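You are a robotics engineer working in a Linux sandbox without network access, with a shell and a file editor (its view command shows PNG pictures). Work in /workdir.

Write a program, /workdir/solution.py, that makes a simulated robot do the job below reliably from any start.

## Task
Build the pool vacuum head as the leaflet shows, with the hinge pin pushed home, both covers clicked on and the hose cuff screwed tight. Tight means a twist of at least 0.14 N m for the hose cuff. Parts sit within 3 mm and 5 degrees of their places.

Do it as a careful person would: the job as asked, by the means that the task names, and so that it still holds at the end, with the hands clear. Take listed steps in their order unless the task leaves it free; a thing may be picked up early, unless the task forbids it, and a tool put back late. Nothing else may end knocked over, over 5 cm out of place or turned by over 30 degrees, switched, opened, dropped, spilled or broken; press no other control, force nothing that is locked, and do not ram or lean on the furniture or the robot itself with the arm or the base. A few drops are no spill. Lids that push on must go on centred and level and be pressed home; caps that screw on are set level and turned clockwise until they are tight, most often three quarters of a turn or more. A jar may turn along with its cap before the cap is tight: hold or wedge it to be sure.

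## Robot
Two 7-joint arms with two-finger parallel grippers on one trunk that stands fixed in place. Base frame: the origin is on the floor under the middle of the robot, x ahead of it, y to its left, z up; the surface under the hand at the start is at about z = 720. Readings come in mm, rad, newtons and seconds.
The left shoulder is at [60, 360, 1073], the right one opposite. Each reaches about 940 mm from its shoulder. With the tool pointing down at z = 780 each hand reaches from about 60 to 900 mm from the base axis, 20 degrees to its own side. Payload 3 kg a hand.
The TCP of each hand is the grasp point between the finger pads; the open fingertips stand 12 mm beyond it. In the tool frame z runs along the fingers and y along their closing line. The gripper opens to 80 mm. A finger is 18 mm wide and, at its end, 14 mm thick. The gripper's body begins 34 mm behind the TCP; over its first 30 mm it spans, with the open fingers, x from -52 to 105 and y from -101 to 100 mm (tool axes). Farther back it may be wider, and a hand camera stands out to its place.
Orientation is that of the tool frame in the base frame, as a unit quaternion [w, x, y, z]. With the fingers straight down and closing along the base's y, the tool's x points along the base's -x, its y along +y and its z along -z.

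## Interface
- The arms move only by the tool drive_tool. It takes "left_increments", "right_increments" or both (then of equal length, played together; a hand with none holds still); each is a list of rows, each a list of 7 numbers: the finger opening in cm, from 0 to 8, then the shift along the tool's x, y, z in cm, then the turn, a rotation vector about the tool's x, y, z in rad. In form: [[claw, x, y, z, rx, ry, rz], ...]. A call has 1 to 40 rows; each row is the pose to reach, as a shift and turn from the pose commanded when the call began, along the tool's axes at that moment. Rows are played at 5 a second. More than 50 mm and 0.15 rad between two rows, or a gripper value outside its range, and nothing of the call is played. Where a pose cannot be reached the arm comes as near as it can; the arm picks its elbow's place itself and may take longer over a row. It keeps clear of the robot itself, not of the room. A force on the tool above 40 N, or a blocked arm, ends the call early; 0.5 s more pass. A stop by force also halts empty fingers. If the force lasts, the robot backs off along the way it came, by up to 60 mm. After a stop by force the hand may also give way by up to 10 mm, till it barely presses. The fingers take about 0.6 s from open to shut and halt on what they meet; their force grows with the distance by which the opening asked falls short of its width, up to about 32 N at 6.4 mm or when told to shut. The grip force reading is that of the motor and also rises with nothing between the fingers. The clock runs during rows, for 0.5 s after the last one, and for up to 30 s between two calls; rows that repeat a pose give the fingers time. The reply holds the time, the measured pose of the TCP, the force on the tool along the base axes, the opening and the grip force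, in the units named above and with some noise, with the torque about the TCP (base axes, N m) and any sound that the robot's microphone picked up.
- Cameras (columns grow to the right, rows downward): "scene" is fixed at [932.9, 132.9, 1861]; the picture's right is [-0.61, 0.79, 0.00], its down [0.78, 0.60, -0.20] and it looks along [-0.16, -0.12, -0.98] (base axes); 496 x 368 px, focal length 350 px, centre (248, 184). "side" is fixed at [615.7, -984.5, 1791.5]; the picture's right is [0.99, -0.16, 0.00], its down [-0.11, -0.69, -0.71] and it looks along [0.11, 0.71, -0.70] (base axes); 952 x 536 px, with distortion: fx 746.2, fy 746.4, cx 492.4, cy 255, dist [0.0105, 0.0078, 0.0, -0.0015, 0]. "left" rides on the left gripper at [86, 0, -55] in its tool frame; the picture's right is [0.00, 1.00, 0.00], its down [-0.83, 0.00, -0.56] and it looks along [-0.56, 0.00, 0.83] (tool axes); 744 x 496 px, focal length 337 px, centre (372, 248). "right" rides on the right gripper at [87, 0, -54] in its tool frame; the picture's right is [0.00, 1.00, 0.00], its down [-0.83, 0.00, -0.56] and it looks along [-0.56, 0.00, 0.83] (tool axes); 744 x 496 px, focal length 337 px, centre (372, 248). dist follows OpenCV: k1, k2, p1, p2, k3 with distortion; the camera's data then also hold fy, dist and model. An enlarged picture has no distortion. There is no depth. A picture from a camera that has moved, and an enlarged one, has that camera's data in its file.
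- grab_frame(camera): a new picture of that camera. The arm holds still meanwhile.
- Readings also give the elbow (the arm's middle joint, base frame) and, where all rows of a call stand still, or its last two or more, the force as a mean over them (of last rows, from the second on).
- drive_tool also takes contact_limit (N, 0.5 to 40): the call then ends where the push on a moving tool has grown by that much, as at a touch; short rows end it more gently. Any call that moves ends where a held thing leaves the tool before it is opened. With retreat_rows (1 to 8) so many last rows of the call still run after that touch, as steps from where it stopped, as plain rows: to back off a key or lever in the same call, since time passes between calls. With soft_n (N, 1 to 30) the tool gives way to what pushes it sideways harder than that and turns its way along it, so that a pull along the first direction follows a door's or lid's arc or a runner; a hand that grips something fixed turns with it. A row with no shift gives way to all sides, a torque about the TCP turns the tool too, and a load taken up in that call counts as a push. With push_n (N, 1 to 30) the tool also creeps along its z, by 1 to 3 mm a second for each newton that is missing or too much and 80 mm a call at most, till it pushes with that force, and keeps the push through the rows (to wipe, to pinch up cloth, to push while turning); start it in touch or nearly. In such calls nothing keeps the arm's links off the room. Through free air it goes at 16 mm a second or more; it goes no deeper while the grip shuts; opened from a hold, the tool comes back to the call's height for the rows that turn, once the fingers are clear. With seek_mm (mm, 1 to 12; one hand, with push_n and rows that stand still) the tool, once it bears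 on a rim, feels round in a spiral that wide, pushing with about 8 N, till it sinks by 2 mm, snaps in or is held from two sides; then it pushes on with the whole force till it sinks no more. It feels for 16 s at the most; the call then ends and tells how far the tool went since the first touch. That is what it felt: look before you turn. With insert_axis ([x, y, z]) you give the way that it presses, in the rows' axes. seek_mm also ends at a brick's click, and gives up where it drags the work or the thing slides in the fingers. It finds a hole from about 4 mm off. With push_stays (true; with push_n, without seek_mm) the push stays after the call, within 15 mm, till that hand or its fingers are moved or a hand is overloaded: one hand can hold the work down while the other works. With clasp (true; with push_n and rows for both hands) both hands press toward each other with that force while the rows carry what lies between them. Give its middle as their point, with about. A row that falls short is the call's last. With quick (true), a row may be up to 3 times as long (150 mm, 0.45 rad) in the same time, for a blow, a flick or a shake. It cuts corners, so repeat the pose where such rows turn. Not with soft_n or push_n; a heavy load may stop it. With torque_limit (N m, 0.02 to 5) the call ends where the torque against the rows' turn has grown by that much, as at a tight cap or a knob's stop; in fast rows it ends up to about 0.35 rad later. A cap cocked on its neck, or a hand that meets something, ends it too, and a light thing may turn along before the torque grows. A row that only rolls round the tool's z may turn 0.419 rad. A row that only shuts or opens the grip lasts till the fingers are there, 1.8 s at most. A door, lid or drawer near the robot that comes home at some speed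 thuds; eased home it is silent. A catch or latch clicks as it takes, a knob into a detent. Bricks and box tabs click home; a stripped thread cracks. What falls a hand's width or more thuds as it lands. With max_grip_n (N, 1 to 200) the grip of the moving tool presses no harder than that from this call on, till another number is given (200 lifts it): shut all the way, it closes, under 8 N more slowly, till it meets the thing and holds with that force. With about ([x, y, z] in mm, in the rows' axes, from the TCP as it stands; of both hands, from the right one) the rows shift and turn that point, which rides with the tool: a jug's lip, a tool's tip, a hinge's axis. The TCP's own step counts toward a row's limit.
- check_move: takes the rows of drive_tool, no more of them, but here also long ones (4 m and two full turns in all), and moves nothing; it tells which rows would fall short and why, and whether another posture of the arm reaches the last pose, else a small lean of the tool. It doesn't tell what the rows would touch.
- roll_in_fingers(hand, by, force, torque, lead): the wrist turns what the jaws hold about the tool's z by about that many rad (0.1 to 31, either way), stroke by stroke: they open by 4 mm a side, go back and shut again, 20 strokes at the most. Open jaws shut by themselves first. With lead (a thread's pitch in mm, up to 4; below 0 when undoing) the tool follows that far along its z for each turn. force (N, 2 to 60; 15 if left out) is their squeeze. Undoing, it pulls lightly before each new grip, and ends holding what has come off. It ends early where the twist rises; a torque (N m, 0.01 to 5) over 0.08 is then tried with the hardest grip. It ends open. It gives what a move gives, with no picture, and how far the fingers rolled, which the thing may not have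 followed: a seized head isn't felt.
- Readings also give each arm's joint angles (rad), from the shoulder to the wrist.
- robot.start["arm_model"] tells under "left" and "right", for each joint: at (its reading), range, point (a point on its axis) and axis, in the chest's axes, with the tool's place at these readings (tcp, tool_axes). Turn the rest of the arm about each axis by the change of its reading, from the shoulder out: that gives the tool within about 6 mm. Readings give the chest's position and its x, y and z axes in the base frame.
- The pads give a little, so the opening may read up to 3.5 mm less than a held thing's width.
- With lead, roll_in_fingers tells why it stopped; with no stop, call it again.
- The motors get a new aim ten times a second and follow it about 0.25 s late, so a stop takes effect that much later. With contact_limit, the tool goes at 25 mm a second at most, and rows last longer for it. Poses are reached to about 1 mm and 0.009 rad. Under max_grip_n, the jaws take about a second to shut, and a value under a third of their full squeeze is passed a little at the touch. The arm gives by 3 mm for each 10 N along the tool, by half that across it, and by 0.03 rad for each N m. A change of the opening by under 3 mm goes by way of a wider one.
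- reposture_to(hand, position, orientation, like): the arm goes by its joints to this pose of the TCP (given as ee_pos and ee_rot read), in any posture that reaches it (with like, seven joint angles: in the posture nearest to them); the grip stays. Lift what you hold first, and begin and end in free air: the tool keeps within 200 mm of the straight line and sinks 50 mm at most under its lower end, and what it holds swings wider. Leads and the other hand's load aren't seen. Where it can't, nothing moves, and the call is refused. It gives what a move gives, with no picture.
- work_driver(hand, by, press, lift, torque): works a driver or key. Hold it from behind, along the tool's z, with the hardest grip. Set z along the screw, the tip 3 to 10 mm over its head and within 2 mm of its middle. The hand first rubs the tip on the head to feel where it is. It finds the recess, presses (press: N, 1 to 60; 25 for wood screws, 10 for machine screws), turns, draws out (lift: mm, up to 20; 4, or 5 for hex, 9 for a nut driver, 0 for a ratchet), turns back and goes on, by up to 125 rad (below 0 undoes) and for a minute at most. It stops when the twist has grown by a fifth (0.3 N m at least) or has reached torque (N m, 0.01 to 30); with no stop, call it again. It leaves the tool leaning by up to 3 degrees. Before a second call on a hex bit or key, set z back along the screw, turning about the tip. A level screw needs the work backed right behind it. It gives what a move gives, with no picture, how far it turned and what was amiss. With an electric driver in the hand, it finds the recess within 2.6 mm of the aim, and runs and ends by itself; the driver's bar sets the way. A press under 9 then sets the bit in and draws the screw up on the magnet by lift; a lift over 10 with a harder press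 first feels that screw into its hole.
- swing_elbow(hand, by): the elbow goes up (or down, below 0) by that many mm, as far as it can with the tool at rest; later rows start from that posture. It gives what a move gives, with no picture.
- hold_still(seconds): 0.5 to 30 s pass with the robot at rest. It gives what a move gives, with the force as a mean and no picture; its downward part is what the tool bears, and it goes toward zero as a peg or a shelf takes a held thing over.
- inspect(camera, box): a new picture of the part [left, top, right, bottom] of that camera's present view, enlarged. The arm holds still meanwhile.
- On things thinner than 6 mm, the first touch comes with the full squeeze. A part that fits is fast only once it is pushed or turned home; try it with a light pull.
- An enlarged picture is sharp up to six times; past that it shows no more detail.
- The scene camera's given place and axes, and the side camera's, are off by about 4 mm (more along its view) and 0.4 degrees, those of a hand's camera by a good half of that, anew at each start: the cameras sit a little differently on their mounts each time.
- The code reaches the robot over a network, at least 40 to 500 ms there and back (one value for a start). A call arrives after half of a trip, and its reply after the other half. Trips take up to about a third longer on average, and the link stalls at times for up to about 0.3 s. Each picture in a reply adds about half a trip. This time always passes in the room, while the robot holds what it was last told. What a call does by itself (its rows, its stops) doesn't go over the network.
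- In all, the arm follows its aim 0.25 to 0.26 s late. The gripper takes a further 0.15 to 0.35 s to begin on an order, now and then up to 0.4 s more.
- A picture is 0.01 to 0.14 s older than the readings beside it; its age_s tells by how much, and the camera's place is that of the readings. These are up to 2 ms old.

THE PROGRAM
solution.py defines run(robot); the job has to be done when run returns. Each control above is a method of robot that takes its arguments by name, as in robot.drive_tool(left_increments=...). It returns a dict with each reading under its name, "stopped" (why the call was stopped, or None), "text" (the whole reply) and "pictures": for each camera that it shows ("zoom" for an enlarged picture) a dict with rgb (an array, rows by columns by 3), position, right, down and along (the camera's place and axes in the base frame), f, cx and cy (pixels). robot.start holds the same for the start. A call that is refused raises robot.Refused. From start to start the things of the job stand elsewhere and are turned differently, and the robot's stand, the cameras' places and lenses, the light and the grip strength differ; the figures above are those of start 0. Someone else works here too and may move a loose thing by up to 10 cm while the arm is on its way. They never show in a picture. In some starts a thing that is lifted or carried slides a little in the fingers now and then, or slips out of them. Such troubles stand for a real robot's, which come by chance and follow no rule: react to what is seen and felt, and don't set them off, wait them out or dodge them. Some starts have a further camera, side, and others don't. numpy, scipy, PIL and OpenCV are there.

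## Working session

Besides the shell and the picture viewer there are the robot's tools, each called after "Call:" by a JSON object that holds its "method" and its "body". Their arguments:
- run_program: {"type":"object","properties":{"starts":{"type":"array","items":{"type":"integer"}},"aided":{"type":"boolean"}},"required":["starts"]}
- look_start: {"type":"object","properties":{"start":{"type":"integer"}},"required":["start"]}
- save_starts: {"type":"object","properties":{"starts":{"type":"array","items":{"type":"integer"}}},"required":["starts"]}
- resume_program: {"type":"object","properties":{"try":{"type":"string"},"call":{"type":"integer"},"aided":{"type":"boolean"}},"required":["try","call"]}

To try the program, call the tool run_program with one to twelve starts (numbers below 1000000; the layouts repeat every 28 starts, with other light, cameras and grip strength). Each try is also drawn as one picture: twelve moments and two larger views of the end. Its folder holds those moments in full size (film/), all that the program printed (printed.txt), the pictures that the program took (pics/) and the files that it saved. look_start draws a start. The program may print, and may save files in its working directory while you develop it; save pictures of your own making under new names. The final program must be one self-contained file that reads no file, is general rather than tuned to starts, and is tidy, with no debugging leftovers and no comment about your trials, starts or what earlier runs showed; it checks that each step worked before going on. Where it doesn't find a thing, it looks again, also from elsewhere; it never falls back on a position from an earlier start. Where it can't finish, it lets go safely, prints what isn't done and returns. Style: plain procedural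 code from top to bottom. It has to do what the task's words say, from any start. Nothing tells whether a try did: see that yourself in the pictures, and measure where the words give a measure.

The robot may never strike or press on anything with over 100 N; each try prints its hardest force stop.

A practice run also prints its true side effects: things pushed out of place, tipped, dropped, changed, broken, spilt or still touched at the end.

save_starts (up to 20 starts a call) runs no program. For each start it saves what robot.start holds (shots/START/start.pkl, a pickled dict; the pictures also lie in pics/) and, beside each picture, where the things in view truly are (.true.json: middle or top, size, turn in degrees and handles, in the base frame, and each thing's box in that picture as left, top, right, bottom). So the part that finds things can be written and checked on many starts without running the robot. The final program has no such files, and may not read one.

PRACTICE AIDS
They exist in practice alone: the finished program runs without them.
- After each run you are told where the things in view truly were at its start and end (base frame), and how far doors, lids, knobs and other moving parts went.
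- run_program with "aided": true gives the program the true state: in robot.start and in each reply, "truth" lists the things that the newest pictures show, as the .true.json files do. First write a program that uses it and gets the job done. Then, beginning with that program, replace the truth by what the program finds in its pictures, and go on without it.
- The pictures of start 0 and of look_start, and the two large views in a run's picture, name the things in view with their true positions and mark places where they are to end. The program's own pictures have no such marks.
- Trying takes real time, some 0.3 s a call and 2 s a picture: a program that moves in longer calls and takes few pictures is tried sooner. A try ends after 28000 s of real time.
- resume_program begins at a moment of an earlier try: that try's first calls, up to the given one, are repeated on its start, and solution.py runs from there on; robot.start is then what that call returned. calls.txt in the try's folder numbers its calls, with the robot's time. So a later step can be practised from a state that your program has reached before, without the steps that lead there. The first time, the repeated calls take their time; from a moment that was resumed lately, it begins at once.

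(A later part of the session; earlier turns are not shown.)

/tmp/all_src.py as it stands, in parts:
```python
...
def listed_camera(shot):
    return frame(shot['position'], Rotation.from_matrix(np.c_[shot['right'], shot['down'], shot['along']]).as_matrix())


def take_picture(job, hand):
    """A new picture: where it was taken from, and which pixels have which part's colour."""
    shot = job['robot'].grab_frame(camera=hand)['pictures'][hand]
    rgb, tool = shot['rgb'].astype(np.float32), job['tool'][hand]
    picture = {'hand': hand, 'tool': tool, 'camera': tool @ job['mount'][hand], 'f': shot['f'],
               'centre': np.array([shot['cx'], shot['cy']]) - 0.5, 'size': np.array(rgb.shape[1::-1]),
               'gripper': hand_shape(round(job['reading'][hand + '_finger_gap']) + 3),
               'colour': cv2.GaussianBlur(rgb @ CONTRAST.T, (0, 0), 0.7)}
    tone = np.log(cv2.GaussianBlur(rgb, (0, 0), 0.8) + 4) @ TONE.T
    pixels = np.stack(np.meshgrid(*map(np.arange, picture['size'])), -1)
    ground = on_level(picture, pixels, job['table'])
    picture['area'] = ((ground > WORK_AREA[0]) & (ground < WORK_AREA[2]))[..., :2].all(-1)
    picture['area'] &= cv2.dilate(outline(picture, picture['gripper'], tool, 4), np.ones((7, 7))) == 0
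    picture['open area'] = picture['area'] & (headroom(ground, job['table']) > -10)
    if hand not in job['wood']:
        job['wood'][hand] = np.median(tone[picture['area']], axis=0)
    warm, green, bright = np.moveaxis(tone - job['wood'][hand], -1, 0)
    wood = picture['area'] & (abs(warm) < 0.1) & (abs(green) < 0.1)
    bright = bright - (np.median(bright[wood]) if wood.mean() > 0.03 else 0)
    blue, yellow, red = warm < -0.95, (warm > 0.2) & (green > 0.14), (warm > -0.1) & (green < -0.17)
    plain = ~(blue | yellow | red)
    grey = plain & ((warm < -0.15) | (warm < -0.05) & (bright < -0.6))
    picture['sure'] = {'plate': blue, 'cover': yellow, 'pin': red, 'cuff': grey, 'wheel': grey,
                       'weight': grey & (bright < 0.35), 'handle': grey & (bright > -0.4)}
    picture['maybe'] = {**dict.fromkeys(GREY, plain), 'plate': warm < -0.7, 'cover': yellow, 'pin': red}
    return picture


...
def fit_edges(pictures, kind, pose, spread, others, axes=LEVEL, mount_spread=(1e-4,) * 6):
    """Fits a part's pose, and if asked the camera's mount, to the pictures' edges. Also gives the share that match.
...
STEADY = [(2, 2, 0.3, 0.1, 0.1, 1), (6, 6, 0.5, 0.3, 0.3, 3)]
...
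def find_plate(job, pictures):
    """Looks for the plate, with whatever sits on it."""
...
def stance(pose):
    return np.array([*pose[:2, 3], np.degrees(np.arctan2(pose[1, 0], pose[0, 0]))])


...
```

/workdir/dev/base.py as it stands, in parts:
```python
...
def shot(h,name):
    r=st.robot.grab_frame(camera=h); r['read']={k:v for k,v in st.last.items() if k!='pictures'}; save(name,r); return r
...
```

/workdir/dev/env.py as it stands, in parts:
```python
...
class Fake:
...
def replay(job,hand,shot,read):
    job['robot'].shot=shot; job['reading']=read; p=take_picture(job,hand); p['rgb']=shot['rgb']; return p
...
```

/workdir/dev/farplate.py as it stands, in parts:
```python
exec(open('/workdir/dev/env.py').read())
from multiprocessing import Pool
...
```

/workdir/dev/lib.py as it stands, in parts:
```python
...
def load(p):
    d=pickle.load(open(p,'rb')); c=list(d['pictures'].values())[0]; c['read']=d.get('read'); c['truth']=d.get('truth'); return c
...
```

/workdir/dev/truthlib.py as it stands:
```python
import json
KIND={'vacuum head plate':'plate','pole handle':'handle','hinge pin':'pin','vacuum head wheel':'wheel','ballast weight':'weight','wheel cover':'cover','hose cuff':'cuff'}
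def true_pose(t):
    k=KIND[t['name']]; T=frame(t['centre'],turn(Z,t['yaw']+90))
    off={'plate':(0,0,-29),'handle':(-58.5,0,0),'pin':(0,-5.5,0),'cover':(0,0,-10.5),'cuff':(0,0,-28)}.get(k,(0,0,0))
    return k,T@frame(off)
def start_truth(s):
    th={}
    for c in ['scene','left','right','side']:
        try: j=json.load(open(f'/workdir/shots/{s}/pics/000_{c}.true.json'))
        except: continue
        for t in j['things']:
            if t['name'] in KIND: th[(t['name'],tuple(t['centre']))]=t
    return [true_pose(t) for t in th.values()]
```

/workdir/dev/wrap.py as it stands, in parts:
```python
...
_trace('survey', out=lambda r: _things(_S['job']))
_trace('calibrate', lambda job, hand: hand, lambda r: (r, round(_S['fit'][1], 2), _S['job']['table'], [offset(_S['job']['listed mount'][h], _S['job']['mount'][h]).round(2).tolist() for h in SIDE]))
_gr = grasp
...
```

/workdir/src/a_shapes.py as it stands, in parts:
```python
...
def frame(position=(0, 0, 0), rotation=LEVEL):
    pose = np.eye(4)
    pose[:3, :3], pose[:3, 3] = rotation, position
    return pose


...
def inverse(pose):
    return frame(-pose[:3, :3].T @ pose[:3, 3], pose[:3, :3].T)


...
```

Call:
{"method": "run_program", "body": {"starts": [2112,2116,2120], "aided": true}}

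```text
start 2112: the program ran to its end; ended at 839 s after 390 calls; force stops 0; side effects: none; picture: runs/052_start2112/film.png
truly, at the start (base frame, mm): vacuum head plate middle [749.0, 60.0, 749.0], turned -88.0 degrees; pole handle middle [652.0, -154.0, 733.0], turned -88.0 degrees; hinge pin middle [658.0, -306.0, 730.0], turned -67.0 degrees; vacuum head wheel middle [841.0, -212.0, 748.0], turned -71.0 degrees; ballast weight middle [682.0, 470.0, 728.0], turned -92.0 degrees; vacuum head wheel middle [861.0, -268.0, 748.0], turned -71.0 degrees; ballast weight middle [647.0, 402.0, 728.0], turned -120.0 degrees; vacuum head wheel middle [879.0, -326.0, 748.0], turned -71.0 degrees; ballast weight middle [634.0, 312.0, 728.0], turned -81.0 degrees; vacuum head wheel middle [901.0, -381.0, 748.0], turned -71.0 degrees; ballast weight middle [643.0, 260.0, 728.0], turned -102.0 degrees; wheel cover middle [828.0, 450.0, 730.0], turned -96.0 degrees; wheel cover middle [846.0, 311.0, 730.0], turned -95.0 degrees; hose cuff middle [712.0, -214.0, 748.0], turned -74.0 degrees; wheel rest middle [870.0, -297.0, 725.0], turned -71.0 degrees
truly, at the end (base frame, mm): vacuum head plate middle [661.0, 1.0, 749.0], turned -87.0 degrees; pole handle middle [719.0, 3.0, 766.0], turned -87.0 degrees; hinge pin middle [662.0, -14.0, 766.0], turned -87.0 degrees; vacuum head wheel middle [712.0, 103.0, 743.0], turned -88.0 degrees; ballast weight middle [657.0, 69.0, 742.0], turned -87.0 degrees; vacuum head wheel middle [720.0, -97.0, 743.0], turned -87.0 degrees; ballast weight middle [666.0, -130.0, 742.0], turned -87.0 degrees; vacuum head wheel middle [601.0, 97.0, 743.0], turned -87.0 degrees; ballast weight middle [663.0, -67.0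, 742.0], turned -87.0 degrees; vacuum head wheel middle [611.0, -102.0, 743.0], turned -88.0 degrees; ballast weight middle [655.0, 132.0, 742.0], turned -87.0 degrees; wheel cover middle [665.0, -99.0, 763.0], turned -87.0 degrees; wheel cover middle [656.0, 101.0, 763.0], turned -87.0 degrees; hose cuff middle [609.0, -2.0, 778.0], turned 124.0 degrees; slotted lateral middle [761.0, -552.0, 734.0], turned -87.0 degrees; slotted lateral middle [751.0, -618.0, 734.0], turned -92.0 degrees
pictures 122 calls 390 real 762 failed fits 8 {'drops': 1, 'surveys': 3, 'inspects': 3, 'installs': 15, 'aside': 0, 'pushes': 13, 'giveup': 1, 'short': 1, 'repost': 0, 'tumbled': 1}

start 2116: the program ran to its end; ended at 1020 s after 466 calls; force stops 0; side effects: none; picture: runs/052_start2116/film.png
truly, at the start (base frame, mm): vacuum head plate middle [756.0, 45.0, 749.0], turned -103.0 degrees; pole handle middle [689.0, -181.0, 733.0], turned -80.0 degrees; hinge pin middle [620.0, -282.0, 730.0], turned -99.0 degrees; vacuum head wheel middle [930.0, -188.0, 748.0], turned -115.0 degrees; ballast weight middle [669.0, 487.0, 728.0], turned -121.0 degrees; vacuum head wheel middle [904.0, -243.0, 748.0], turned -115.0 degrees; ballast weight middle [646.0, 373.0, 728.0], turned -124.0 degrees; vacuum head wheel middle [877.0, -296.0, 748.0], turned -115.0 degrees; ballast weight middle [621.0, 305.0, 728.0], turned -83.0 degrees; vacuum head wheel middle [853.0, -351.0, 748.0], turned -115.0 degrees; ballast weight middle [681.0, 259.0, 728.0], turned -105.0 degrees; wheel cover middle [835.0, 452.0, 730.0], turned -83.0 degrees; wheel cover middle [828.0, 298.0, 730.0], turned -82.0 degrees; hose cuff middle [765.0, -286.0, 748.0], turned -97.0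 degrees; wheel rest middle [891.0, -269.0, 725.0], turned -115.0 degrees
truly, at the end (base frame, mm): vacuum head plate middle [663.0, -7.0, 749.0], turned -90.0 degrees; pole handle middle [722.0, -6.0, 766.0], turned -89.0 degrees; hinge pin middle [664.0, -21.0, 766.0], turned -89.0 degrees; vacuum head wheel middle [609.0, -109.0, 743.0], turned 90.0 degrees; ballast weight middle [664.0, -138.0, 742.0], turned -90.0 degrees; vacuum head wheel middle [607.0, 92.0, 743.0], turned -89.0 degrees; ballast weight middle [662.0, 62.0, 742.0], turned -90.0 degrees; vacuum head wheel middle [720.0, -108.0, 743.0], turned 90.0 degrees; ballast weight middle [665.0, -76.0, 742.0], turned -90.0 degrees; vacuum head wheel middle [718.0, 93.0, 743.0], turned -90.0 degrees; ballast weight middle [662.0, 124.0, 742.0], turned -90.0 degrees; wheel cover middle [663.0, 93.0, 763.0], turned -90.0 degrees; wheel cover middle [664.0, -107.0, 763.0], turned -89.0 degrees; hose cuff middle [611.0, -8.0, 778.0], turned 114.0 degrees; slotted lateral middle [761.0, -552.0, 734.0], turned -87.0 degrees; slotted lateral middle [751.0, -618.0, 734.0], turned -92.0 degrees
pictures 143 calls 466 real 901 failed fits 6 {'drops': 1, 'surveys': 4, 'inspects': 5, 'installs': 18, 'aside': 1, 'pushes': 13, 'giveup': 2, 'short': 1, 'repost': 3, 'tumbled': 4}

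start 2120: the program ran to its end; ended at 696 s after 376 calls; force stops 0; side effects: none; picture: runs/052_start2120/film.png
truly, at the start (base frame, mm): vacuum head plate middle [815.0, 28.0, 749.0], turned -92.0 degrees; pole handle middle [683.0, -165.0, 733.0], turned -94.0 degrees; hinge pin middle [626.0, -238.0, 730.0], turned -93.0 degrees; vacuum head wheel middle [839.0, -202.0, 748.0], turned -89.0 degrees; ballast weight middle [611.0, 444.0, 728.0], turned -93.0 degrees; vacuum head wheel middle [841.0, -262.0, 748.0], turned -89.0 degrees; ballast weight middle [656.0, 381.0, 728.0], turned -65.0 degrees; vacuum head wheel middle [840.0, -322.0, 748.0], turned -89.0 degrees; ballast weight middle [643.0, 308.0, 728.0], turned -111.0 degrees; vacuum head wheel middle [843.0, -382.0, 748.0], turned -89.0 degrees; ballast weight middle [667.0, 222.0, 728.0], turned -106.0 degrees; wheel cover middle [800.0, 416.0, 730.0], turned -100.0 degrees; wheel cover middle [857.0, 274.0, 730.0], turned -87.0 degrees; hose cuff middle [708.0, -306.0, 748.0], turned -122.0 degrees; wheel rest middle [840.0, -292.0, 725.0], turned -89.0 degrees
truly, at the end (base frame, mm): vacuum head plate middle [656.0, -8.0, 749.0], turned -91.0 degrees; pole handle middle [715.0, -9.0, 766.0], turned -91.0 degrees; hinge pin middle [656.0, -22.0, 765.0], turned -91.0 degrees; vacuum head wheel middle [603.0, 93.0, 743.0], turned -91.0 degrees; ballast weight middle [657.0, 62.0, 742.0], turned -91.0 degrees; vacuum head wheel middle [600.0, -107.0, 743.0], turned -90.0 degrees; ballast weight middle [658.0, 123.0, 742.0], turned -91.0 degrees; vacuum head wheel middle [710.0, -109.0, 743.0], turned -91.0 degrees; ballast weight middle [654.0, -138.0,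 742.0], turned -91.0 degrees; vacuum head wheel middle [713.0, 92.0, 743.0], turned -91.0 degrees; ballast weight middle [656.0, -76.0, 742.0], turned -91.0 degrees; wheel cover middle [655.0, -108.0, 763.0], turned -91.0 degrees; wheel cover middle [658.0, 92.0, 763.0], turned -91.0 degrees; hose cuff middle [604.0, -7.0, 778.0], turned 87.0 degrees; slotted lateral middle [761.0, -552.0, 734.0], turned -87.0 degrees; slotted lateral middle [751.0, -618.0, 734.0], turned -92.0 degrees
pictures 112 calls 376 real 695 failed fits 0 {'drops': 0, 'surveys': 1, 'inspects': 2, 'installs': 14, 'aside': 0, 'pushes': 14, 'giveup': 0, 'short': 2, 'repost': 2, 'tumbled': 0}
```

```bash
cd /workdir && for s in 2112 2116 2120; do echo == $s; grep -h "FAIL\|plate table OK share 0.[234]\|< calibrate" runs/052_start$s/log.txt | sed 's/^ *//; s/np.float64//g' | cut -c1-150; done
```

```text
== 2112
p[3] plate table OK share 0.42/0.46* col 0.97 moved [-1.4  1.   0.9 -0.  -0.9  0.1]  true_err [-0.5  0.1  1. ]
p[4] plate table OK share 0.46* col 0.98 moved [ 0.7 -0.4  0.2 -0.4 -0.2 -0.3]  true_err [ 0.2 -0.1  1.2]
p[5] plate table FAIL share 0.44/0.44* col 0.96 moved [ 1.  -0.   1.   0.5 -0.7  0.9]  true_err [ 0.7 -0.2  1. ]
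p[6] cuff table FAIL share 0.00* col 0.00 moved [0. 0. 0. 0. 0. 0.]  true_err [1.2 1.7 0. ]
p[6] wheel table FAIL share 0.00* col 0.00 moved [0. 0. 0. 0. 0. 0.]  true_err [ 4.2  1.  -1. ]
p[6] pin table FAIL share 0.00* col 0.00 moved [0. 0. 0. 0. 0. 0.]  true_err [0.7 0.2 0.4]
p[6] wheel table FAIL share 0.00* col 0.00 moved [0. 0. 0. 0. 0. 0.]  true_err [ 5.5 -0.4 -0.9]
p[6] wheel table FAIL share 0.00* col 0.00 moved [0. 0. 0. 0. 0. 0.]  true_err [ 5.1  1.2 -0.9]
p[6] handle table FAIL share 0.00* col 0.00 moved [0. 0. 0. 0. 0. 0.]  true_err [0.3 2.1 0.5]
< calibrate (True, (0.77), (720.1560657878243), [[-0.11, -1.51, 4.76, -0.16, -0.01, 0.29], [0.0, 0.0, 0.0, 0.0, 0.0, 0.0]])
< calibrate (True, (0.84), (719.9008157966229), [[-0.11, -1.51, 4.76, -0.16, -0.01, 0.29], [1.76, -1.06, 2.85, 0.12, -0.47, -0.01]])
p[89] cuff table FAIL share 0.00* col 0.00 moved [0. 0. 0. 0. 0. 0.]  true_err [ 1.1  1.9 -0.1]
== 2116
< calibrate (True, (0.73), (719.493741180863), [[-0.04, -0.92, 2.44, -0.21, -0.18, -0.09], [0.0, 0.0, 0.0, 0.0, 0.0, 0.0]])
< calibrate (True, (0.7), (718.9923449084781), [[-0.04, -0.92, 2.44, -0.21, -0.18, -0.09], [-0.15, 0.25, -0.37, -0.09, 0.07, 0.12]])
p[41] cuff table FAIL share 0.00* col 0.00 moved [0. 0. 0. 0. 0. 0.]  true_err [-0.6 -0.  -1. ]
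p[72] weight table FAIL share 0.10/0.09* col 1.00 moved [-18.4 -10.7   0.    0.    0.    2. ]  true_err [88.7 17.9 -1.2]
p[73] cuff table FAIL share 0.00* col 0.00 moved [0. 0. 0. 0. 0. 0.]  true_err [ 1.  -0.1 -1. ]
p[73] weight table FAIL share 0.00* col 1.00 moved [ 0.2  0.1 -0.   0.   0.   0. ]  true_err [67.2 18.  -1.2]
p[74] weight table FAIL share 0.00* col 0.00 moved [0. 0. 0. 0. 0. 0.]  true_err [67.4 18.  -1.2]
p[101] cuff table FAIL share 0.00* col 0.00 moved [0. 0. 0. 0. 0. 0.]  true_err [ 0.8 -0.2 -1. ]
== 2120
< calibrate (True, (0.74), (718.8805730758476), [[3.92, -2.85, 2.6, -0.2, -0.13, 0.16], [0.0, 0.0, 0.0, 0.0, 0.0, 0.0]])
< calibrate (True, (0.62), (719.1255397620487), [[3.92, -2.85, 2.6, -0.2, -0.13, 0.16], [1.6, -0.38, 2.05, -0.06, -0.41, 0.21]])
```

```bash
cd /workdir && cat > dev/chk2116.py <<'E'
exec(open('/workdir/dev/env.py').read())
d=pickle.load(open('runs/052_start2116/p030.pkl','rb')); job=d['job']; job['robot']=Fake(None)
for n,hand,gap in (('047','right',80),('050','right',80),('063','right',27),('068','left',80),('070','right',27),('083','right',41)):
    f=f'runs/049_start2116/pics/{n}_{hand}'; shot=json.load(open(f+'.json')); shot['rgb']=cv2.imread(f+'.png')[...,::-1].copy()
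    job['tool'][hand]=listed_camera(shot)@inverse(job['listed mount'][hand]); job['reading'][hand+'_finger_gap']=gap
    pic=replay(job,hand,shot,job['reading']); job['things']=[]
    if n=='063':
        for dx in (-40,-20,0,20,40):
            p,s=fit_edges([pic],'plate',frame(dx*X)@job['plate']['place'],STEADY[1],[]); print('   ',dx,stance(p),round(s,2))
    else:
        find_plate(job,[pic]); print(n,stance(job['plate']['place']),len(job['things']))
E
python dev/chk2116.py
```

```text
047 [666.44  30.89   6.6 ] 1
050 [665.91  31.26   6.68] 1
    -40 [622.57  38.87   5.59] 0.25
    -20 [636.98  40.75   8.07] 0.22
    0 [671.03  26.84   6.31] 0.23
    20 [686.82  21.42   7.87] 0.23
    40 [710.45  24.55   6.21] 0.34
068 [730.07  26.08   6.34] 1
070 [729.19  26.76   6.49] 1
083 [ 726.02   56.03 -173.75] 0
```

```bash
cd /workdir && cat src/[a-y]_*.py > solution.py && cp solution.py dev/solution_053.py && rm -rf dev/src_053 && cp -r src dev/src_053 && awk 'length>120' solution.py | wc -l && python - <<'E'
import ast,re
s=open('solution.py').read(); t=ast.parse(s)
names=[n.name for n in t.body if isinstance(n,(ast.FunctionDef,ast.ClassDef))]+[x.id for n in t.body if isinstance(n,ast.Assign) for tg in n.targets for x in ast.walk(tg) if isinstance(x,ast.Name)]+[a.asname or a.name for n in t.body if isinstance(n,(ast.Import,ast.ImportFrom)) for a in n.names]
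print('unused',[n for n in names if len(re.findall(r'\b'+n+r'\b',s))<2]); print(re.findall(r'.*(?:print|open)\(.*',s)); print(s[:1200])
E
```

```text
0
unused ['run']
['        print(f\'Not done: {reason}. Left to do: {", ".join(left)}.\')']
"""Builds the pool vacuum head as its leaflet shows.

Lengths are in mm and angles in degrees. A pose is a 4 x 4 matrix, in the base frame unless said otherwise.
Parts are found by their colour and outline, and measured by fitting their edges to the hand cameras' pictures.
"""
from bisect import insort
from contextlib import suppress
from functools import lru_cache
from itertools import product

import cv2
import numpy as np
from scipy.ndimage import gaussian_filter1d
from scipy.spatial import ConvexHull, KDTree
from scipy.spatial.transform import Rotation

X, Y, Z = np.eye(3)
LEVEL = np.eye(3)
DOWN = np.diag([-1.0, 1.0, -1.0])
SIDE = {'left': 1, 'right': -1}
SHOULDER = np.array([60, 360, 0])   # the left one, from the chest


# ---------------------------------------------------------------- Frames

def turn(axis, degrees=1):
    return Rotation.from_rotvec(np.asarray(axis, float) * np.radians(degrees)).as_matrix()


def frame(position=(0, 0, 0), rotation=LEVEL):
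    pose = np.eye(4)
    pose[:3, :3], pose[:3, 3] = rotation, position
    return pose


def spin(axis, degrees):
    return frame(rotation=turn(axis, degrees))


def raised(pose, height):
    return frame(height * Z) @ 
```

Call:
{"method": "run_program", "body": {"starts": [2123,2124,2125,2126,2127,2128,2129,2130,2131,2132,2133,2134]}}

```text
start 2123: the program ran to its end; ended at 619 s after 367 calls; force stops 0; side effects: none; picture: runs/053_start2123/film.png
truly, at the start (base frame, mm): vacuum head plate middle [781.0, 48.0, 749.0], turned -96.0 degrees; pole handle middle [676.0, -172.0, 733.0], turned -112.0 degrees; hinge pin middle [617.0, -298.0, 730.0], turned -63.0 degrees; vacuum head wheel middle [842.0, -194.0, 748.0], turned -97.0 degrees; ballast weight middle [620.0, 465.0, 728.0], turned -78.0 degrees; vacuum head wheel middle [835.0, -254.0, 748.0], turned -97.0 degrees; ballast weight middle [617.0, 413.0, 728.0], turned -115.0 degrees; vacuum head wheel middle [826.0, -313.0, 748.0], turned -97.0 degrees; ballast weight middle [663.0, 319.0, 728.0], turned -100.0 degrees; vacuum head wheel middle [821.0, -373.0, 748.0], turned -97.0 degrees; ballast weight middle [634.0, 249.0, 728.0], turned -86.0 degrees; wheel cover middle [856.0, 441.0, 730.0], turned -65.0 degrees; wheel cover middle [826.0, 292.0, 730.0], turned -90.0 degrees; hose cuff middle [699.0, -284.0, 748.0], turned -108.0 degrees; wheel rest middle [830.0, -284.0, 725.0], turned -97.0 degrees; slotted lateral middle [761.0, -552.0, 734.0], turned -87.0 degrees
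truly, at the end (base frame, mm): vacuum head plate middle [661.0, -13.0, 749.0], turned -90.0 degrees; pole handle middle [720.0, -13.0, 766.0], turned -90.0 degrees; hinge pin middle [662.0, -28.0, 766.0], turned -90.0 degrees; vacuum head wheel middle [606.0, -113.0, 743.0], turned -90.0 degrees; ballast weight middle [663.0, 117.0, 742.0], turned -90.0 degrees; vacuum head wheel middle [607.0, 86.0, 743.0], turned -90.0 degrees; ballast weight middle [660.0, -144.0, 742.0], turned -90.0 degrees; vacuum head wheel middle [716.0, -113.0, 743.0], turned -90.0 degrees; ballast weight middle [661.0, 56.0, 742.0], turned -91.0 degrees; vacuum head wheel middle [717.0, 87.0, 743.0], turned -90.0 degrees; ballast weight middle [661.0, -82.0, 742.0], turned -90.0 degrees; wheel cover middle [662.0, 87.0, 763.0], turned -91.0 degrees; wheel cover middle [661.0, -113.0, 763.0], turned -90.0 degrees; hose cuff middle [609.0, -13.0, 778.0], turned 102.0 degrees; slotted lateral middle [761.0, -552.0, 734.0], turned -87.0 degrees; slotted lateral middle [751.0, -618.0, 734.0], turned -92.0 degrees

start 2124: the program ran to its end; ended at 1004 s after 509 calls; force stops 0; side effects: none; picture: runs/053_start2124/film.png
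truly, at the start (base frame, mm): vacuum head plate middle [798.0, 46.0, 749.0], turned -83.0 degrees; pole handle middle [715.0, -174.0, 733.0], turned -99.0 degrees; hinge pin middle [594.0, -169.0, 730.0], turned -83.0 degrees; vacuum head wheel middle [841.0, -166.0, 748.0], turned -84.0 degrees; ballast weight middle [626.0, 435.0, 728.0], turned -62.0 degrees; vacuum head wheel middle [847.0, -226.0, 748.0], turned -84.0 degrees; ballast weight middle [630.0, 385.0, 728.0], turned -96.0 degrees; vacuum head wheel middle [852.0, -285.0, 748.0], turned -84.0 degrees; ballast weight middle [652.0, 322.0, 728.0], turned -94.0 degrees; vacuum head wheel middle [860.0, -345.0, 748.0], turned -84.0 degrees; ballast weight middle [633.0, 261.0, 728.0], turned -86.0 degrees; wheel cover middle [857.0, 403.0, 730.0], turned -92.0 degrees; wheel cover middle [827.0, 290.0, 730.0], turned -91.0 degrees; hose cuff middle [710.0, -297.0, 748.0], turned -116.0 degrees; wheel rest middle [849.0, -255.0, 725.0], turned -84.0 degrees; slotted lateral middle [761.0, -552.0, 734.0], turned -87.0 degrees
truly, at the end (base frame, mm): vacuum head plate middle [657.0, -15.0, 749.0], turned -92.0 degrees; pole handle middle [716.0, -16.0, 766.0], turned -92.0 degrees; hinge pin middle [657.0, -29.0, 766.0], turned -92.0 degrees; vacuum head wheel middle [605.0, 87.0, 743.0], turned -92.0 degrees; ballast weight middle [655.0, -83.0, 742.0], turned -92.0 degrees; vacuum head wheel middle [598.0, -113.0, 743.0], turned 88.0 degrees; ballast weight middle [659.0, 55.0, 742.0], turned -92.0 degrees; vacuum head wheel middle [716.0, 84.0, 743.0], turned 88.0 degrees; ballast weight middle [652.0, -145.0, 742.0], turned -92.0 degrees; vacuum head wheel middle [709.0, -116.0, 743.0], turned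 -92.0 degrees; ballast weight middle [662.0, 117.0, 742.0], turned -92.0 degrees; wheel cover middle [661.0, 85.0, 763.0], turned 88.0 degrees; wheel cover middle [653.0, -115.0, 763.0], turned -92.0 degrees; hose cuff middle [605.0, -13.0, 778.0], turned 77.0 degrees; slotted lateral middle [761.0, -552.0, 734.0], turned -87.0 degrees; slotted lateral middle [751.0, -618.0, 734.0], turned -92.0 degrees

start 2125: the program ran to its end; ended at 766 s after 419 calls; force stops 0; side effects: none; picture: runs/053_start2125/film.png
truly, at the start (base frame, mm): vacuum head plate middle [725.0, 50.0, 749.0], turned -88.0 degrees; pole handle middle [668.0, -189.0, 733.0], turned -96.0 degrees; hinge pin middle [617.0, -264.0, 730.0], turned -114.0 degrees; vacuum head wheel middle [808.0, -185.0, 748.0], turned -87.0 degrees; ballast weight middle [740.0, 499.0, 728.0], turned -114.0 degrees; vacuum head wheel middle [812.0, -245.0, 748.0], turned -87.0 degrees; ballast weight middle [647.0, 367.0, 728.0], turned -118.0 degrees; vacuum head wheel middle [813.0, -305.0, 748.0], turned -87.0 degrees; ballast weight middle [650.0, 307.0, 728.0], turned -81.0 degrees; vacuum head wheel middle [818.0, -365.0, 748.0], turned -87.0 degrees; ballast weight middle [644.0, 246.0, 728.0], turned -102.0 degrees; wheel cover middle [822.0, 405.0, 730.0], turned -90.0 degrees; wheel cover middle [807.0, 273.0, 730.0], turned -85.0 degrees; hose cuff middle [698.0, -330.0, 748.0], turned -96.0 degrees; wheel rest middle [812.0, -275.0, 725.0], turned -87.0 degrees
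truly, at the end (base frame, mm): vacuum head plate middle [655.0, -6.0, 749.0], turned -94.0 degrees; pole handle middle [713.0, -11.0, 766.0], turned -95.0 degrees; hinge pin middle [654.0, -21.0, 766.0], turned -94.0 degrees; vacuum head wheel middle [592.0, -103.0, 743.0], turned -94.0 degrees; ballast weight middle [645.0, -137.0, 742.0], turned -94.0 degrees; vacuum head wheel middle [606.0, 97.0, 743.0], turned -94.0 degrees; ballast weight middle [650.0, -75.0, 742.0], turned -94.0 degrees; vacuum head wheel middle [703.0, -110.0, 743.0], turned -94.0 degrees; ballast weight middle [660.0, 62.0, 742.0], turned -94.0 degrees; vacuum head wheel middle [716.0, 90.0, 743.0], turned -94.0 degrees; ballast weight middle [663.0, 124.0, 742.0], turned -94.0 degrees; wheel cover middle [648.0, -106.0, 763.0], turned -94.0 degrees; wheel cover middle [661.0, 93.0, 763.0], turned -94.0 degrees; hose cuff middle [603.0, -3.0, 778.0], turned 111.0 degrees; slotted lateral middle [761.0, -552.0, 734.0], turned -87.0 degrees; slotted lateral middle [751.0, -618.0, 734.0], turned -92.0 degrees

start 2126: the program ran to its end; ended at 625 s after 374 calls; force stops 0; side effects: none; picture: runs/053_start2126/film.png
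truly, at the start (base frame, mm): vacuum head plate middle [794.0, 60.0, 749.0], turned -95.0 degrees; pole handle middle [686.0, -201.0, 733.0], turned -90.0 degrees; hinge pin middle [604.0, -269.0, 730.0], turned -87.0 degrees; vacuum head wheel middle [826.0, -175.0, 748.0], turned -97.0 degrees; ballast weight middle [610.0, 441.0, 728.0], turned -82.0 degrees; vacuum head wheel middle [819.0, -235.0, 748.0], turned -97.0 degrees; ballast weight middle [647.0, 394.0, 728.0], turned -82.0 degrees; vacuum head wheel middle [809.0, -294.0, 748.0], turned -97.0 degrees; ballast weight middle [643.0, 340.0, 728.0], turned -54.0 degrees; vacuum head wheel middle [804.0, -354.0, 748.0], turned -97.0 degrees; ballast weight middle [625.0, 168.0, 728.0], turned -80.0 degrees; wheel cover middle [812.0, 410.0, 730.0], turned -95.0 degrees; wheel cover middle [826.0, 289.0, 730.0], turned -86.0 degrees; hose cuff middle [711.0, -288.0, 748.0], turned -76.0 degrees; wheel rest middle [814.0, -264.0, 725.0], turned -97.0 degrees; slotted lateral middle [761.0, -552.0, 734.0], turned -87.0 degrees
truly, at the end (base frame, mm): vacuum head plate middle [654.0, -40.0, 749.0], turned -90.0 degrees; pole handle middle [713.0, -41.0, 766.0], turned -90.0 degrees; hinge pin middle [655.0, -56.0, 765.0], turned -90.0 degrees; vacuum head wheel middle [599.0, -140.0, 743.0], turned -90.0 degrees; ballast weight middle [653.0, 28.0, 742.0], turned -90.0 degrees; vacuum head wheel middle [598.0, 60.0, 743.0], turned -90.0 degrees; ballast weight middle [653.0, 91.0, 742.0], turned -90.0 degrees; vacuum head wheel middle [710.0, -141.0, 743.0], turned -91.0 degrees; ballast weight middle [655.0, -109.0, 742.0], turned -90.0 degrees; vacuum head wheel middle [708.0, 59.0, 743.0], turned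 -90.0 degrees; ballast weight middle [655.0, -171.0, 742.0], turned -89.0 degrees; wheel cover middle [655.0, -140.0, 763.0], turned -89.0 degrees; wheel cover middle [654.0, 60.0, 763.0], turned -90.0 degrees; hose cuff middle [602.0, -41.0, 778.0], turned 134.0 degrees; slotted lateral middle [761.0, -552.0, 734.0], turned -87.0 degrees; slotted lateral middle [751.0, -618.0, 734.0], turned -92.0 degrees

start 2127: the program ran to its end; ended at 836 s after 411 calls; force stops 0; side effects: none; picture: runs/053_start2127/film.png
truly, at the start (base frame, mm): vacuum head plate middle [754.0, 59.0, 749.0], turned -79.0 degrees; pole handle middle [674.0, -149.0, 733.0], turned -82.0 degrees; hinge pin middle [765.0, -336.0, 730.0], turned -89.0 degrees; vacuum head wheel middle [829.0, -192.0, 748.0], turned -79.0 degrees; ballast weight middle [676.0, 449.0, 728.0], turned -55.0 degrees; vacuum head wheel middle [841.0, -251.0, 748.0], turned -79.0 degrees; ballast weight middle [660.0, 385.0, 728.0], turned -74.0 degrees; vacuum head wheel middle [850.0, -310.0, 748.0], turned -79.0 degrees; ballast weight middle [642.0, 321.0, 728.0], turned -85.0 degrees; vacuum head wheel middle [865.0, -369.0, 748.0], turned -79.0 degrees; ballast weight middle [682.0, 262.0, 728.0], turned -112.0 degrees; wheel cover middle [884.0, 436.0, 730.0], turned -77.0 degrees; wheel cover middle [835.0, 299.0, 730.0], turned -82.0 degrees; hose cuff middle [705.0, -243.0, 748.0], turned -79.0 degrees; wheel rest middle [846.0, -281.0, 725.0], turned -79.0 degrees
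truly, at the end (base frame, mm): vacuum head plate middle [656.0, -6.0, 749.0], turned -90.0 degrees; pole handle middle [715.0, -7.0, 766.0], turned -90.0 degrees; hinge pin middle [656.0, -20.0, 766.0], turned -90.0 degrees; vacuum head wheel middle [602.0, 94.0, 743.0], turned -91.0 degrees; ballast weight middle [657.0, -76.0, 742.0], turned -90.0 degrees; vacuum head wheel middle [712.0, 93.0, 743.0], turned -90.0 degrees; ballast weight middle [657.0, 125.0, 742.0], turned -90.0 degrees; vacuum head wheel middle [711.0, -106.0, 743.0], turned -90.0 degrees; ballast weight middle [657.0, 63.0, 742.0], turned -90.0 degrees; vacuum head wheel middle [601.0, -106.0, 743.0], turned -90.0 degrees; ballast weight middle [656.0, -137.0, 742.0], turned -90.0 degrees; wheel cover middle [657.0, 94.0, 763.0], turned -90.0 degrees; wheel cover middle [656.0, -106.0, 763.0], turned -90.0 degrees; hose cuff middle [604.0, -6.0, 778.0], turned 117.0 degrees; slotted lateral middle [761.0, -552.0, 734.0], turned -87.0 degrees; slotted lateral middle [751.0, -618.0, 734.0], turned -92.0 degrees

start 2128: the program ran to its end; ended at 673 s after 367 calls; force stops 0; side effects: none; picture: runs/053_start2128/film.png
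truly, at the start (base frame, mm): vacuum head plate middle [746.0, 52.0, 749.0], turned -75.0 degrees; pole handle middle [704.0, -162.0, 733.0], turned -80.0 degrees; hinge pin middle [592.0, -199.0, 730.0], turned -103.0 degrees; vacuum head wheel middle [831.0, -213.0, 748.0], turned -77.0 degrees; ballast weight middle [641.0, 452.0, 728.0], turned -118.0 degrees; vacuum head wheel middle [844.0, -271.0, 748.0], turned -77.0 degrees; ballast weight middle [674.0, 377.0, 728.0], turned -92.0 degrees; vacuum head wheel middle [855.0, -330.0, 748.0], turned -77.0 degrees; ballast weight middle [618.0, 330.0, 728.0], turned -69.0 degrees; vacuum head wheel middle [871.0, -388.0, 748.0], turned -77.0 degrees; ballast weight middle [641.0, 261.0, 728.0], turned -62.0 degrees; wheel cover middle [883.0, 405.0, 730.0], turned -93.0 degrees; wheel cover middle [815.0, 290.0, 730.0], turned -90.0 degrees; hose cuff middle [699.0, -285.0, 748.0], turned -81.0 degrees; slotted lateral middle [766.0, -691.0, 734.0], turned -89.0 degrees; slotted lateral middle [751.0, -618.0, 734.0], turned -92.0 degrees
truly, at the end (base frame, mm): vacuum head plate middle [659.0, -8.0, 749.0], turned -91.0 degrees; pole handle middle [718.0, -8.0, 766.0], turned -91.0 degrees; hinge pin middle [659.0, -22.0, 766.0], turned -91.0 degrees; vacuum head wheel middle [713.0, -108.0, 743.0], turned -91.0 degrees; ballast weight middle [657.0, -139.0, 742.0], turned -91.0 degrees; vacuum head wheel middle [717.0, 91.0, 743.0], turned -91.0 degrees; ballast weight middle [660.0, 62.0, 742.0], turned -91.0 degrees; vacuum head wheel middle [607.0, 93.0, 743.0], turned -91.0 degrees; ballast weight middle [662.0, 124.0, 742.0], turned -91.0 degrees; vacuum head wheel middle [603.0, -107.0, 743.0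], turned -91.0 degrees; ballast weight middle [659.0, -76.0, 742.0], turned -91.0 degrees; wheel cover middle [662.0, 92.0, 763.0], turned -91.0 degrees; wheel cover middle [657.0, -108.0, 763.0], turned -91.0 degrees; hose cuff middle [607.0, -7.0, 778.0], turned 127.0 degrees; slotted lateral middle [761.0, -552.0, 734.0], turned -87.0 degrees; slotted lateral middle [751.0, -618.0, 734.0], turned -92.0 degrees

start 2129: the program ran to its end; ended at 763 s after 414 calls; force stops 0; side effects: none; picture: runs/053_start2129/film.png
truly, at the start (base frame, mm): vacuum head plate middle [749.0, 59.0, 749.0], turned -77.0 degrees; pole handle middle [667.0, -205.0, 733.0], turned -83.0 degrees; hinge pin middle [626.0, -296.0, 730.0], turned -73.0 degrees; vacuum head wheel middle [894.0, -220.0, 748.0], turned -107.0 degrees; ballast weight middle [709.0, 498.0, 728.0], turned -94.0 degrees; vacuum head wheel middle [876.0, -277.0, 748.0], turned -107.0 degrees; ballast weight middle [618.0, 398.0, 728.0], turned -113.0 degrees; vacuum head wheel middle [856.0, -334.0, 748.0], turned -107.0 degrees; ballast weight middle [676.0, 321.0, 728.0], turned -58.0 degrees; vacuum head wheel middle [841.0, -392.0, 748.0], turned -107.0 degrees; ballast weight middle [679.0, 259.0, 728.0], turned -90.0 degrees; wheel cover middle [926.0, 435.0, 730.0], turned -116.0 degrees; wheel cover middle [834.0, 290.0, 730.0], turned -90.0 degrees; hose cuff middle [739.0, -290.0, 748.0], turned -93.0 degrees
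truly, at the end (base frame, mm): vacuum head plate middle [660.0, -9.0, 749.0], turned -90.0 degrees; pole handle middle [719.0, -9.0, 766.0], turned -90.0 degrees; hinge pin middle [661.0, -23.0, 766.0], turned -90.0 degrees; vacuum head wheel middle [605.0, -109.0, 743.0], turned -90.0 degrees; ballast weight middle [661.0, 60.0, 742.0], turned -91.0 degrees; vacuum head wheel middle [605.0, 92.0, 743.0], turned -90.0 degrees; ballast weight middle [660.0, -140.0, 742.0], turned -90.0 degrees; vacuum head wheel middle [716.0, -109.0, 743.0], turned -90.0 degrees; ballast weight middle [660.0, -78.0, 742.0], turned -90.0 degrees; vacuum head wheel middle [716.0, 90.0, 743.0], turned -90.0 degrees; ballast weight middle [660.0, 123.0, 742.0], turned -90.0 degrees; wheel cover middle [661.0, 91.0, 763.0], turned -90.0 degrees; wheel cover middle [660.0, -109.0, 763.0], turned -90.0 degrees; hose cuff middle [608.0, -9.0, 778.0], turned 117.0 degrees; slotted lateral middle [761.0, -552.0, 734.0], turned -87.0 degrees; slotted lateral middle [751.0, -618.0, 734.0], turned -92.0 degrees

start 2130: the program ran to its end; ended at 888 s after 492 calls; force stops 0; side effects: none; picture: runs/053_start2130/film.png
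truly, at the start (base frame, mm): vacuum head plate middle [793.0, 43.0, 749.0], turned -85.0 degrees; pole handle middle [672.0, -161.0, 733.0], turned -78.0 degrees; hinge pin middle [610.0, -302.0, 730.0], turned -105.0 degrees; vacuum head wheel middle [810.0, -215.0, 748.0], turned -77.0 degrees; ballast weight middle [617.0, 452.0, 728.0], turned -100.0 degrees; vacuum head wheel middle [823.0, -274.0, 748.0], turned -77.0 degrees; ballast weight middle [634.0, 361.0, 728.0], turned -102.0 degrees; vacuum head wheel middle [835.0, -333.0, 748.0], turned -77.0 degrees; ballast weight middle [630.0, 308.0, 728.0], turned -75.0 degrees; vacuum head wheel middle [850.0, -391.0, 748.0], turned -77.0 degrees; ballast weight middle [607.0, 234.0, 728.0], turned -70.0 degrees; wheel cover middle [806.0, 425.0, 730.0], turned -99.0 degrees; wheel cover middle [815.0, 284.0, 730.0], turned -95.0 degrees; hose cuff middle [698.0, -254.0, 748.0], turned -67.0 degrees; wheel rest middle [829.0, -303.0, 725.0], turned -77.0 degrees
truly, at the end (base frame, mm): vacuum head plate middle [671.0, 42.0, 749.0], turned -84.0 degrees; pole handle middle [729.0, 48.0, 766.0], turned -83.0 degrees; hinge pin middle [672.0, 27.0, 765.0], turned -84.0 degrees; vacuum head wheel middle [715.0, 147.0, 743.0], turned -84.0 degrees; ballast weight middle [685.0, -89.0, 742.0], turned -84.0 degrees; vacuum head wheel middle [627.0, -63.0, 743.0], turned -84.0 degrees; ballast weight middle [663.0, 111.0, 742.0], turned -84.0 degrees; vacuum head wheel middle [736.0, -52.0, 743.0], turned -84.0 degrees; ballast weight middle [657.0, 173.0, 742.0], turned -84.0 degrees; vacuum head wheel middle [606.0, 136.0, 743.0], turned -84.0 degrees; ballast weight middle [678.0, -27.0, 742.0], turned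 -84.0 degrees; wheel cover middle [681.0, -58.0, 763.0], turned -84.0 degrees; wheel cover middle [660.0, 141.0, 763.0], turned -84.0 degrees; hose cuff middle [619.0, 36.0, 778.0], turned 134.0 degrees; slotted lateral middle [761.0, -552.0, 734.0], turned -87.0 degrees; slotted lateral middle [751.0, -618.0, 734.0], turned -92.0 degrees

start 2131: the program ran to its end; ended at 1059 s after 522 calls; force stops 0; side effects: none; picture: runs/053_start2131/film.png
truly, at the start (base frame, mm): vacuum head plate middle [741.0, 26.0, 749.0], turned -89.0 degrees; pole handle middle [648.0, -188.0, 733.0], turned -66.0 degrees; hinge pin middle [604.0, -304.0, 730.0], turned -64.0 degrees; vacuum head wheel middle [847.0, -189.0, 748.0], turned -96.0 degrees; ballast weight middle [619.0, 473.0, 728.0], turned -109.0 degrees; vacuum head wheel middle [841.0, -248.0, 748.0], turned -96.0 degrees; ballast weight middle [646.0, 359.0, 728.0], turned -96.0 degrees; vacuum head wheel middle [833.0, -308.0, 748.0], turned -96.0 degrees; ballast weight middle [670.0, 306.0, 728.0], turned -82.0 degrees; vacuum head wheel middle [830.0, -368.0, 748.0], turned -96.0 degrees; ballast weight middle [682.0, 238.0, 728.0], turned -66.0 degrees; wheel cover middle [892.0, 448.0, 730.0], turned -72.0 degrees; wheel cover middle [823.0, 292.0, 730.0], turned -85.0 degrees; hose cuff middle [719.0, -334.0, 748.0], turned -66.0 degrees; wheel rest middle [837.0, -278.0, 725.0], turned -96.0 degrees
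truly, at the end (base frame, mm): vacuum head plate middle [658.0, -15.0, 749.0], turned -92.0 degrees; pole handle middle [716.0, -16.0, 766.0], turned -92.0 degrees; hinge pin middle [658.0, -29.0, 766.0], turned -91.0 degrees; vacuum head wheel middle [599.0, -113.0, 743.0], turned -92.0 degrees; ballast weight middle [653.0, -145.0, 742.0], turned -92.0 degrees; vacuum head wheel middle [606.0, 88.0, 743.0], turned -92.0 degrees; ballast weight middle [660.0, 54.0, 742.0], turned -92.0 degrees; vacuum head wheel middle [710.0, -116.0, 743.0], turned -91.0 degrees; ballast weight middle [662.0, 116.0, 742.0], turned -91.0 degrees; vacuum head wheel middle [717.0, 84.0, 743.0], turned -92.0 degrees; ballast weight middle [656.0, -83.0, 742.0], turned -92.0 degrees; wheel cover middle [661.0, 85.0, 763.0], turned -92.0 degrees; wheel cover middle [655.0, -115.0, 763.0], turned -92.0 degrees; hose cuff middle [606.0, -13.0, 778.0], turned 146.0 degrees; slotted lateral middle [761.0, -552.0, 734.0], turned -87.0 degrees; slotted lateral middle [751.0, -618.0, 734.0], turned -92.0 degrees

start 2132: the program ran to its end; ended at 698 s after 368 calls; force stops 0; side effects: none; picture: runs/053_start2132/film.png
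truly, at the start (base frame, mm): vacuum head plate middle [738.0, 51.0, 749.0], turned -86.0 degrees; pole handle middle [680.0, -199.0, 733.0], turned -82.0 degrees; hinge pin middle [630.0, -290.0, 730.0], turned -58.0 degrees; vacuum head wheel middle [829.0, -201.0, 748.0], turned -82.0 degrees; ballast weight middle [650.0, 482.0, 728.0], turned -74.0 degrees; vacuum head wheel middle [838.0, -260.0, 748.0], turned -82.0 degrees; ballast weight middle [643.0, 396.0, 728.0], turned -115.0 degrees; vacuum head wheel middle [844.0, -320.0, 748.0], turned -82.0 degrees; ballast weight middle [648.0, 313.0, 728.0], turned -77.0 degrees; vacuum head wheel middle [855.0, -379.0, 748.0], turned -82.0 degrees; ballast weight middle [681.0, 243.0, 728.0], turned -102.0 degrees; wheel cover middle [871.0, 454.0, 730.0], turned -110.0 degrees; wheel cover middle [829.0, 290.0, 730.0], turned -90.0 degrees; hose cuff middle [707.0, -320.0, 748.0], turned -111.0 degrees; wheel rest middle [841.0, -290.0, 725.0], turned -82.0 degrees; slotted lateral middle [761.0, -552.0, 734.0], turned -87.0 degrees
truly, at the end (base frame, mm): vacuum head plate middle [660.0, -12.0, 749.0], turned -91.0 degrees; pole handle middle [718.0, -12.0, 766.0], turned -90.0 degrees; hinge pin middle [660.0, -28.0, 765.0], turned -91.0 degrees; vacuum head wheel middle [606.0, 88.0, 743.0], turned -91.0 degrees; ballast weight middle [661.0, 119.0, 742.0], turned -90.0 degrees; vacuum head wheel middle [716.0, 86.0, 743.0], turned -91.0 degrees; ballast weight middle [658.0, -144.0, 742.0], turned -91.0 degrees; vacuum head wheel middle [714.0, -113.0, 743.0], turned -91.0 degrees; ballast weight middle [660.0, -81.0, 742.0], turned -91.0 degrees; vacuum head wheel middle [604.0, -113.0, 743.0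], turned -91.0 degrees; ballast weight middle [661.0, 56.0, 742.0], turned -89.0 degrees; wheel cover middle [661.0, 88.0, 763.0], turned -91.0 degrees; wheel cover middle [658.0, -112.0, 763.0], turned -90.0 degrees; hose cuff middle [608.0, -12.0, 778.0], turned 97.0 degrees; slotted lateral middle [761.0, -552.0, 734.0], turned -87.0 degrees; slotted lateral middle [751.0, -618.0, 734.0], turned -92.0 degrees

start 2133: the program ran to its end; ended at 763 s after 399 calls; force stops 0; side effects: none; picture: runs/053_start2133/film.png
truly, at the start (base frame, mm): vacuum head plate middle [747.0, 54.0, 749.0], turned -84.0 degrees; pole handle middle [705.0, -187.0, 733.0], turned -107.0 degrees; hinge pin middle [605.0, -180.0, 730.0], turned -94.0 degrees; vacuum head wheel middle [827.0, -167.0, 748.0], turned -88.0 degrees; ballast weight middle [616.0, 475.0, 728.0], turned -73.0 degrees; vacuum head wheel middle [830.0, -227.0, 748.0], turned -88.0 degrees; ballast weight middle [632.0, 420.0, 728.0], turned -89.0 degrees; vacuum head wheel middle [830.0, -287.0, 748.0], turned -88.0 degrees; ballast weight middle [651.0, 367.0, 728.0], turned -77.0 degrees; vacuum head wheel middle [834.0, -347.0, 748.0], turned -88.0 degrees; ballast weight middle [634.0, 299.0, 728.0], turned -101.0 degrees; wheel cover middle [822.0, 430.0, 730.0], turned -67.0 degrees; wheel cover middle [802.0, 285.0, 730.0], turned -85.0 degrees; hose cuff middle [727.0, -296.0, 748.0], turned -104.0 degrees; wheel rest middle [830.0, -257.0, 725.0], turned -88.0 degrees
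truly, at the end (base frame, mm): vacuum head plate middle [660.0, -7.0, 749.0], turned -92.0 degrees; pole handle middle [718.0, -8.0, 766.0], turned -92.0 degrees; hinge pin middle [659.0, -21.0, 766.0], turned -91.0 degrees; vacuum head wheel middle [601.0, -105.0, 743.0], turned -93.0 degrees; ballast weight middle [657.0, -76.0, 742.0], turned -92.0 degrees; vacuum head wheel middle [608.0, 94.0, 743.0], turned -92.0 degrees; ballast weight middle [662.0, 63.0, 742.0], turned -92.0 degrees; vacuum head wheel middle [711.0, -108.0, 743.0], turned -92.0 degrees; ballast weight middle [665.0, 125.0, 742.0], turned -92.0 degrees; vacuum head wheel middle [719.0, 90.0, 743.0], turned -92.0 degrees; ballast weight middle [654.0, -138.0, 742.0], turned -92.0 degrees; wheel cover middle [663.0, 93.0, 763.0], turned -92.0 degrees; wheel cover middle [656.0, -107.0, 763.0], turned -92.0 degrees; hose cuff middle [608.0, -5.0, 778.0], turned 103.0 degrees; slotted lateral middle [761.0, -552.0, 734.0], turned -87.0 degrees; slotted lateral middle [751.0, -618.0, 734.0], turned -92.0 degrees

start 2134: the program ran to its end; ended at 687 s after 387 calls; force stops 0; side effects: none; picture: runs/053_start2134/film.png
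truly, at the start (base frame, mm): vacuum head plate middle [741.0, 59.0, 749.0], turned -81.0 degrees; pole handle middle [648.0, -169.0, 733.0], turned -67.0 degrees; hinge pin middle [602.0, -309.0, 730.0], turned -65.0 degrees; vacuum head wheel middle [930.0, -213.0, 748.0], turned -114.0 degrees; ballast weight middle [649.0, 430.0, 728.0], turned -75.0 degrees; vacuum head wheel middle [906.0, -268.0, 748.0], turned -114.0 degrees; ballast weight middle [629.0, 384.0, 728.0], turned -80.0 degrees; vacuum head wheel middle [880.0, -322.0, 748.0], turned -114.0 degrees; ballast weight middle [626.0, 326.0, 728.0], turned -94.0 degrees; vacuum head wheel middle [858.0, -378.0, 748.0], turned -114.0 degrees; ballast weight middle [611.0, 279.0, 728.0], turned -90.0 degrees; wheel cover middle [811.0, 455.0, 730.0], turned -103.0 degrees; wheel cover middle [807.0, 296.0, 730.0], turned -90.0 degrees; hose cuff middle [694.0, -256.0, 748.0], turned -106.0 degrees; wheel rest middle [893.0, -295.0, 725.0], turned -114.0 degrees; slotted lateral middle [761.0, -552.0, 734.0], turned -87.0 degrees
truly, at the end (base frame, mm): vacuum head plate middle [665.0, -7.0, 749.0], turned -91.0 degrees; pole handle middle [723.0, -8.0, 766.0], turned -90.0 degrees; hinge pin middle [665.0, -23.0, 765.0], turned -90.0 degrees; vacuum head wheel middle [609.0, -106.0, 743.0], turned 89.0 degrees; ballast weight middle [667.0, 124.0, 742.0], turned -90.0 degrees; vacuum head wheel middle [612.0, 93.0, 743.0], turned -91.0 degrees; ballast weight middle [664.0, -76.0, 742.0], turned -91.0 degrees; vacuum head wheel middle [719.0, -109.0, 743.0], turned -91.0 degrees; ballast weight middle [666.0, 62.0, 742.0], turned -90.0 degrees; vacuum head wheel middle [722.0, 92.0, 743.0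], turned -91.0 degrees; ballast weight middle [663.0, -138.0, 742.0], turned 89.0 degrees; wheel cover middle [664.0, -107.0, 763.0], turned -91.0 degrees; wheel cover middle [667.0, 93.0, 763.0], turned -91.0 degrees; hose cuff middle [613.0, -6.0, 778.0], turned 88.0 degrees; slotted lateral middle [761.0, -552.0, 734.0], turned -87.0 degrees; slotted lateral middle [751.0, -618.0, 734.0], turned -92.0 degrees
```

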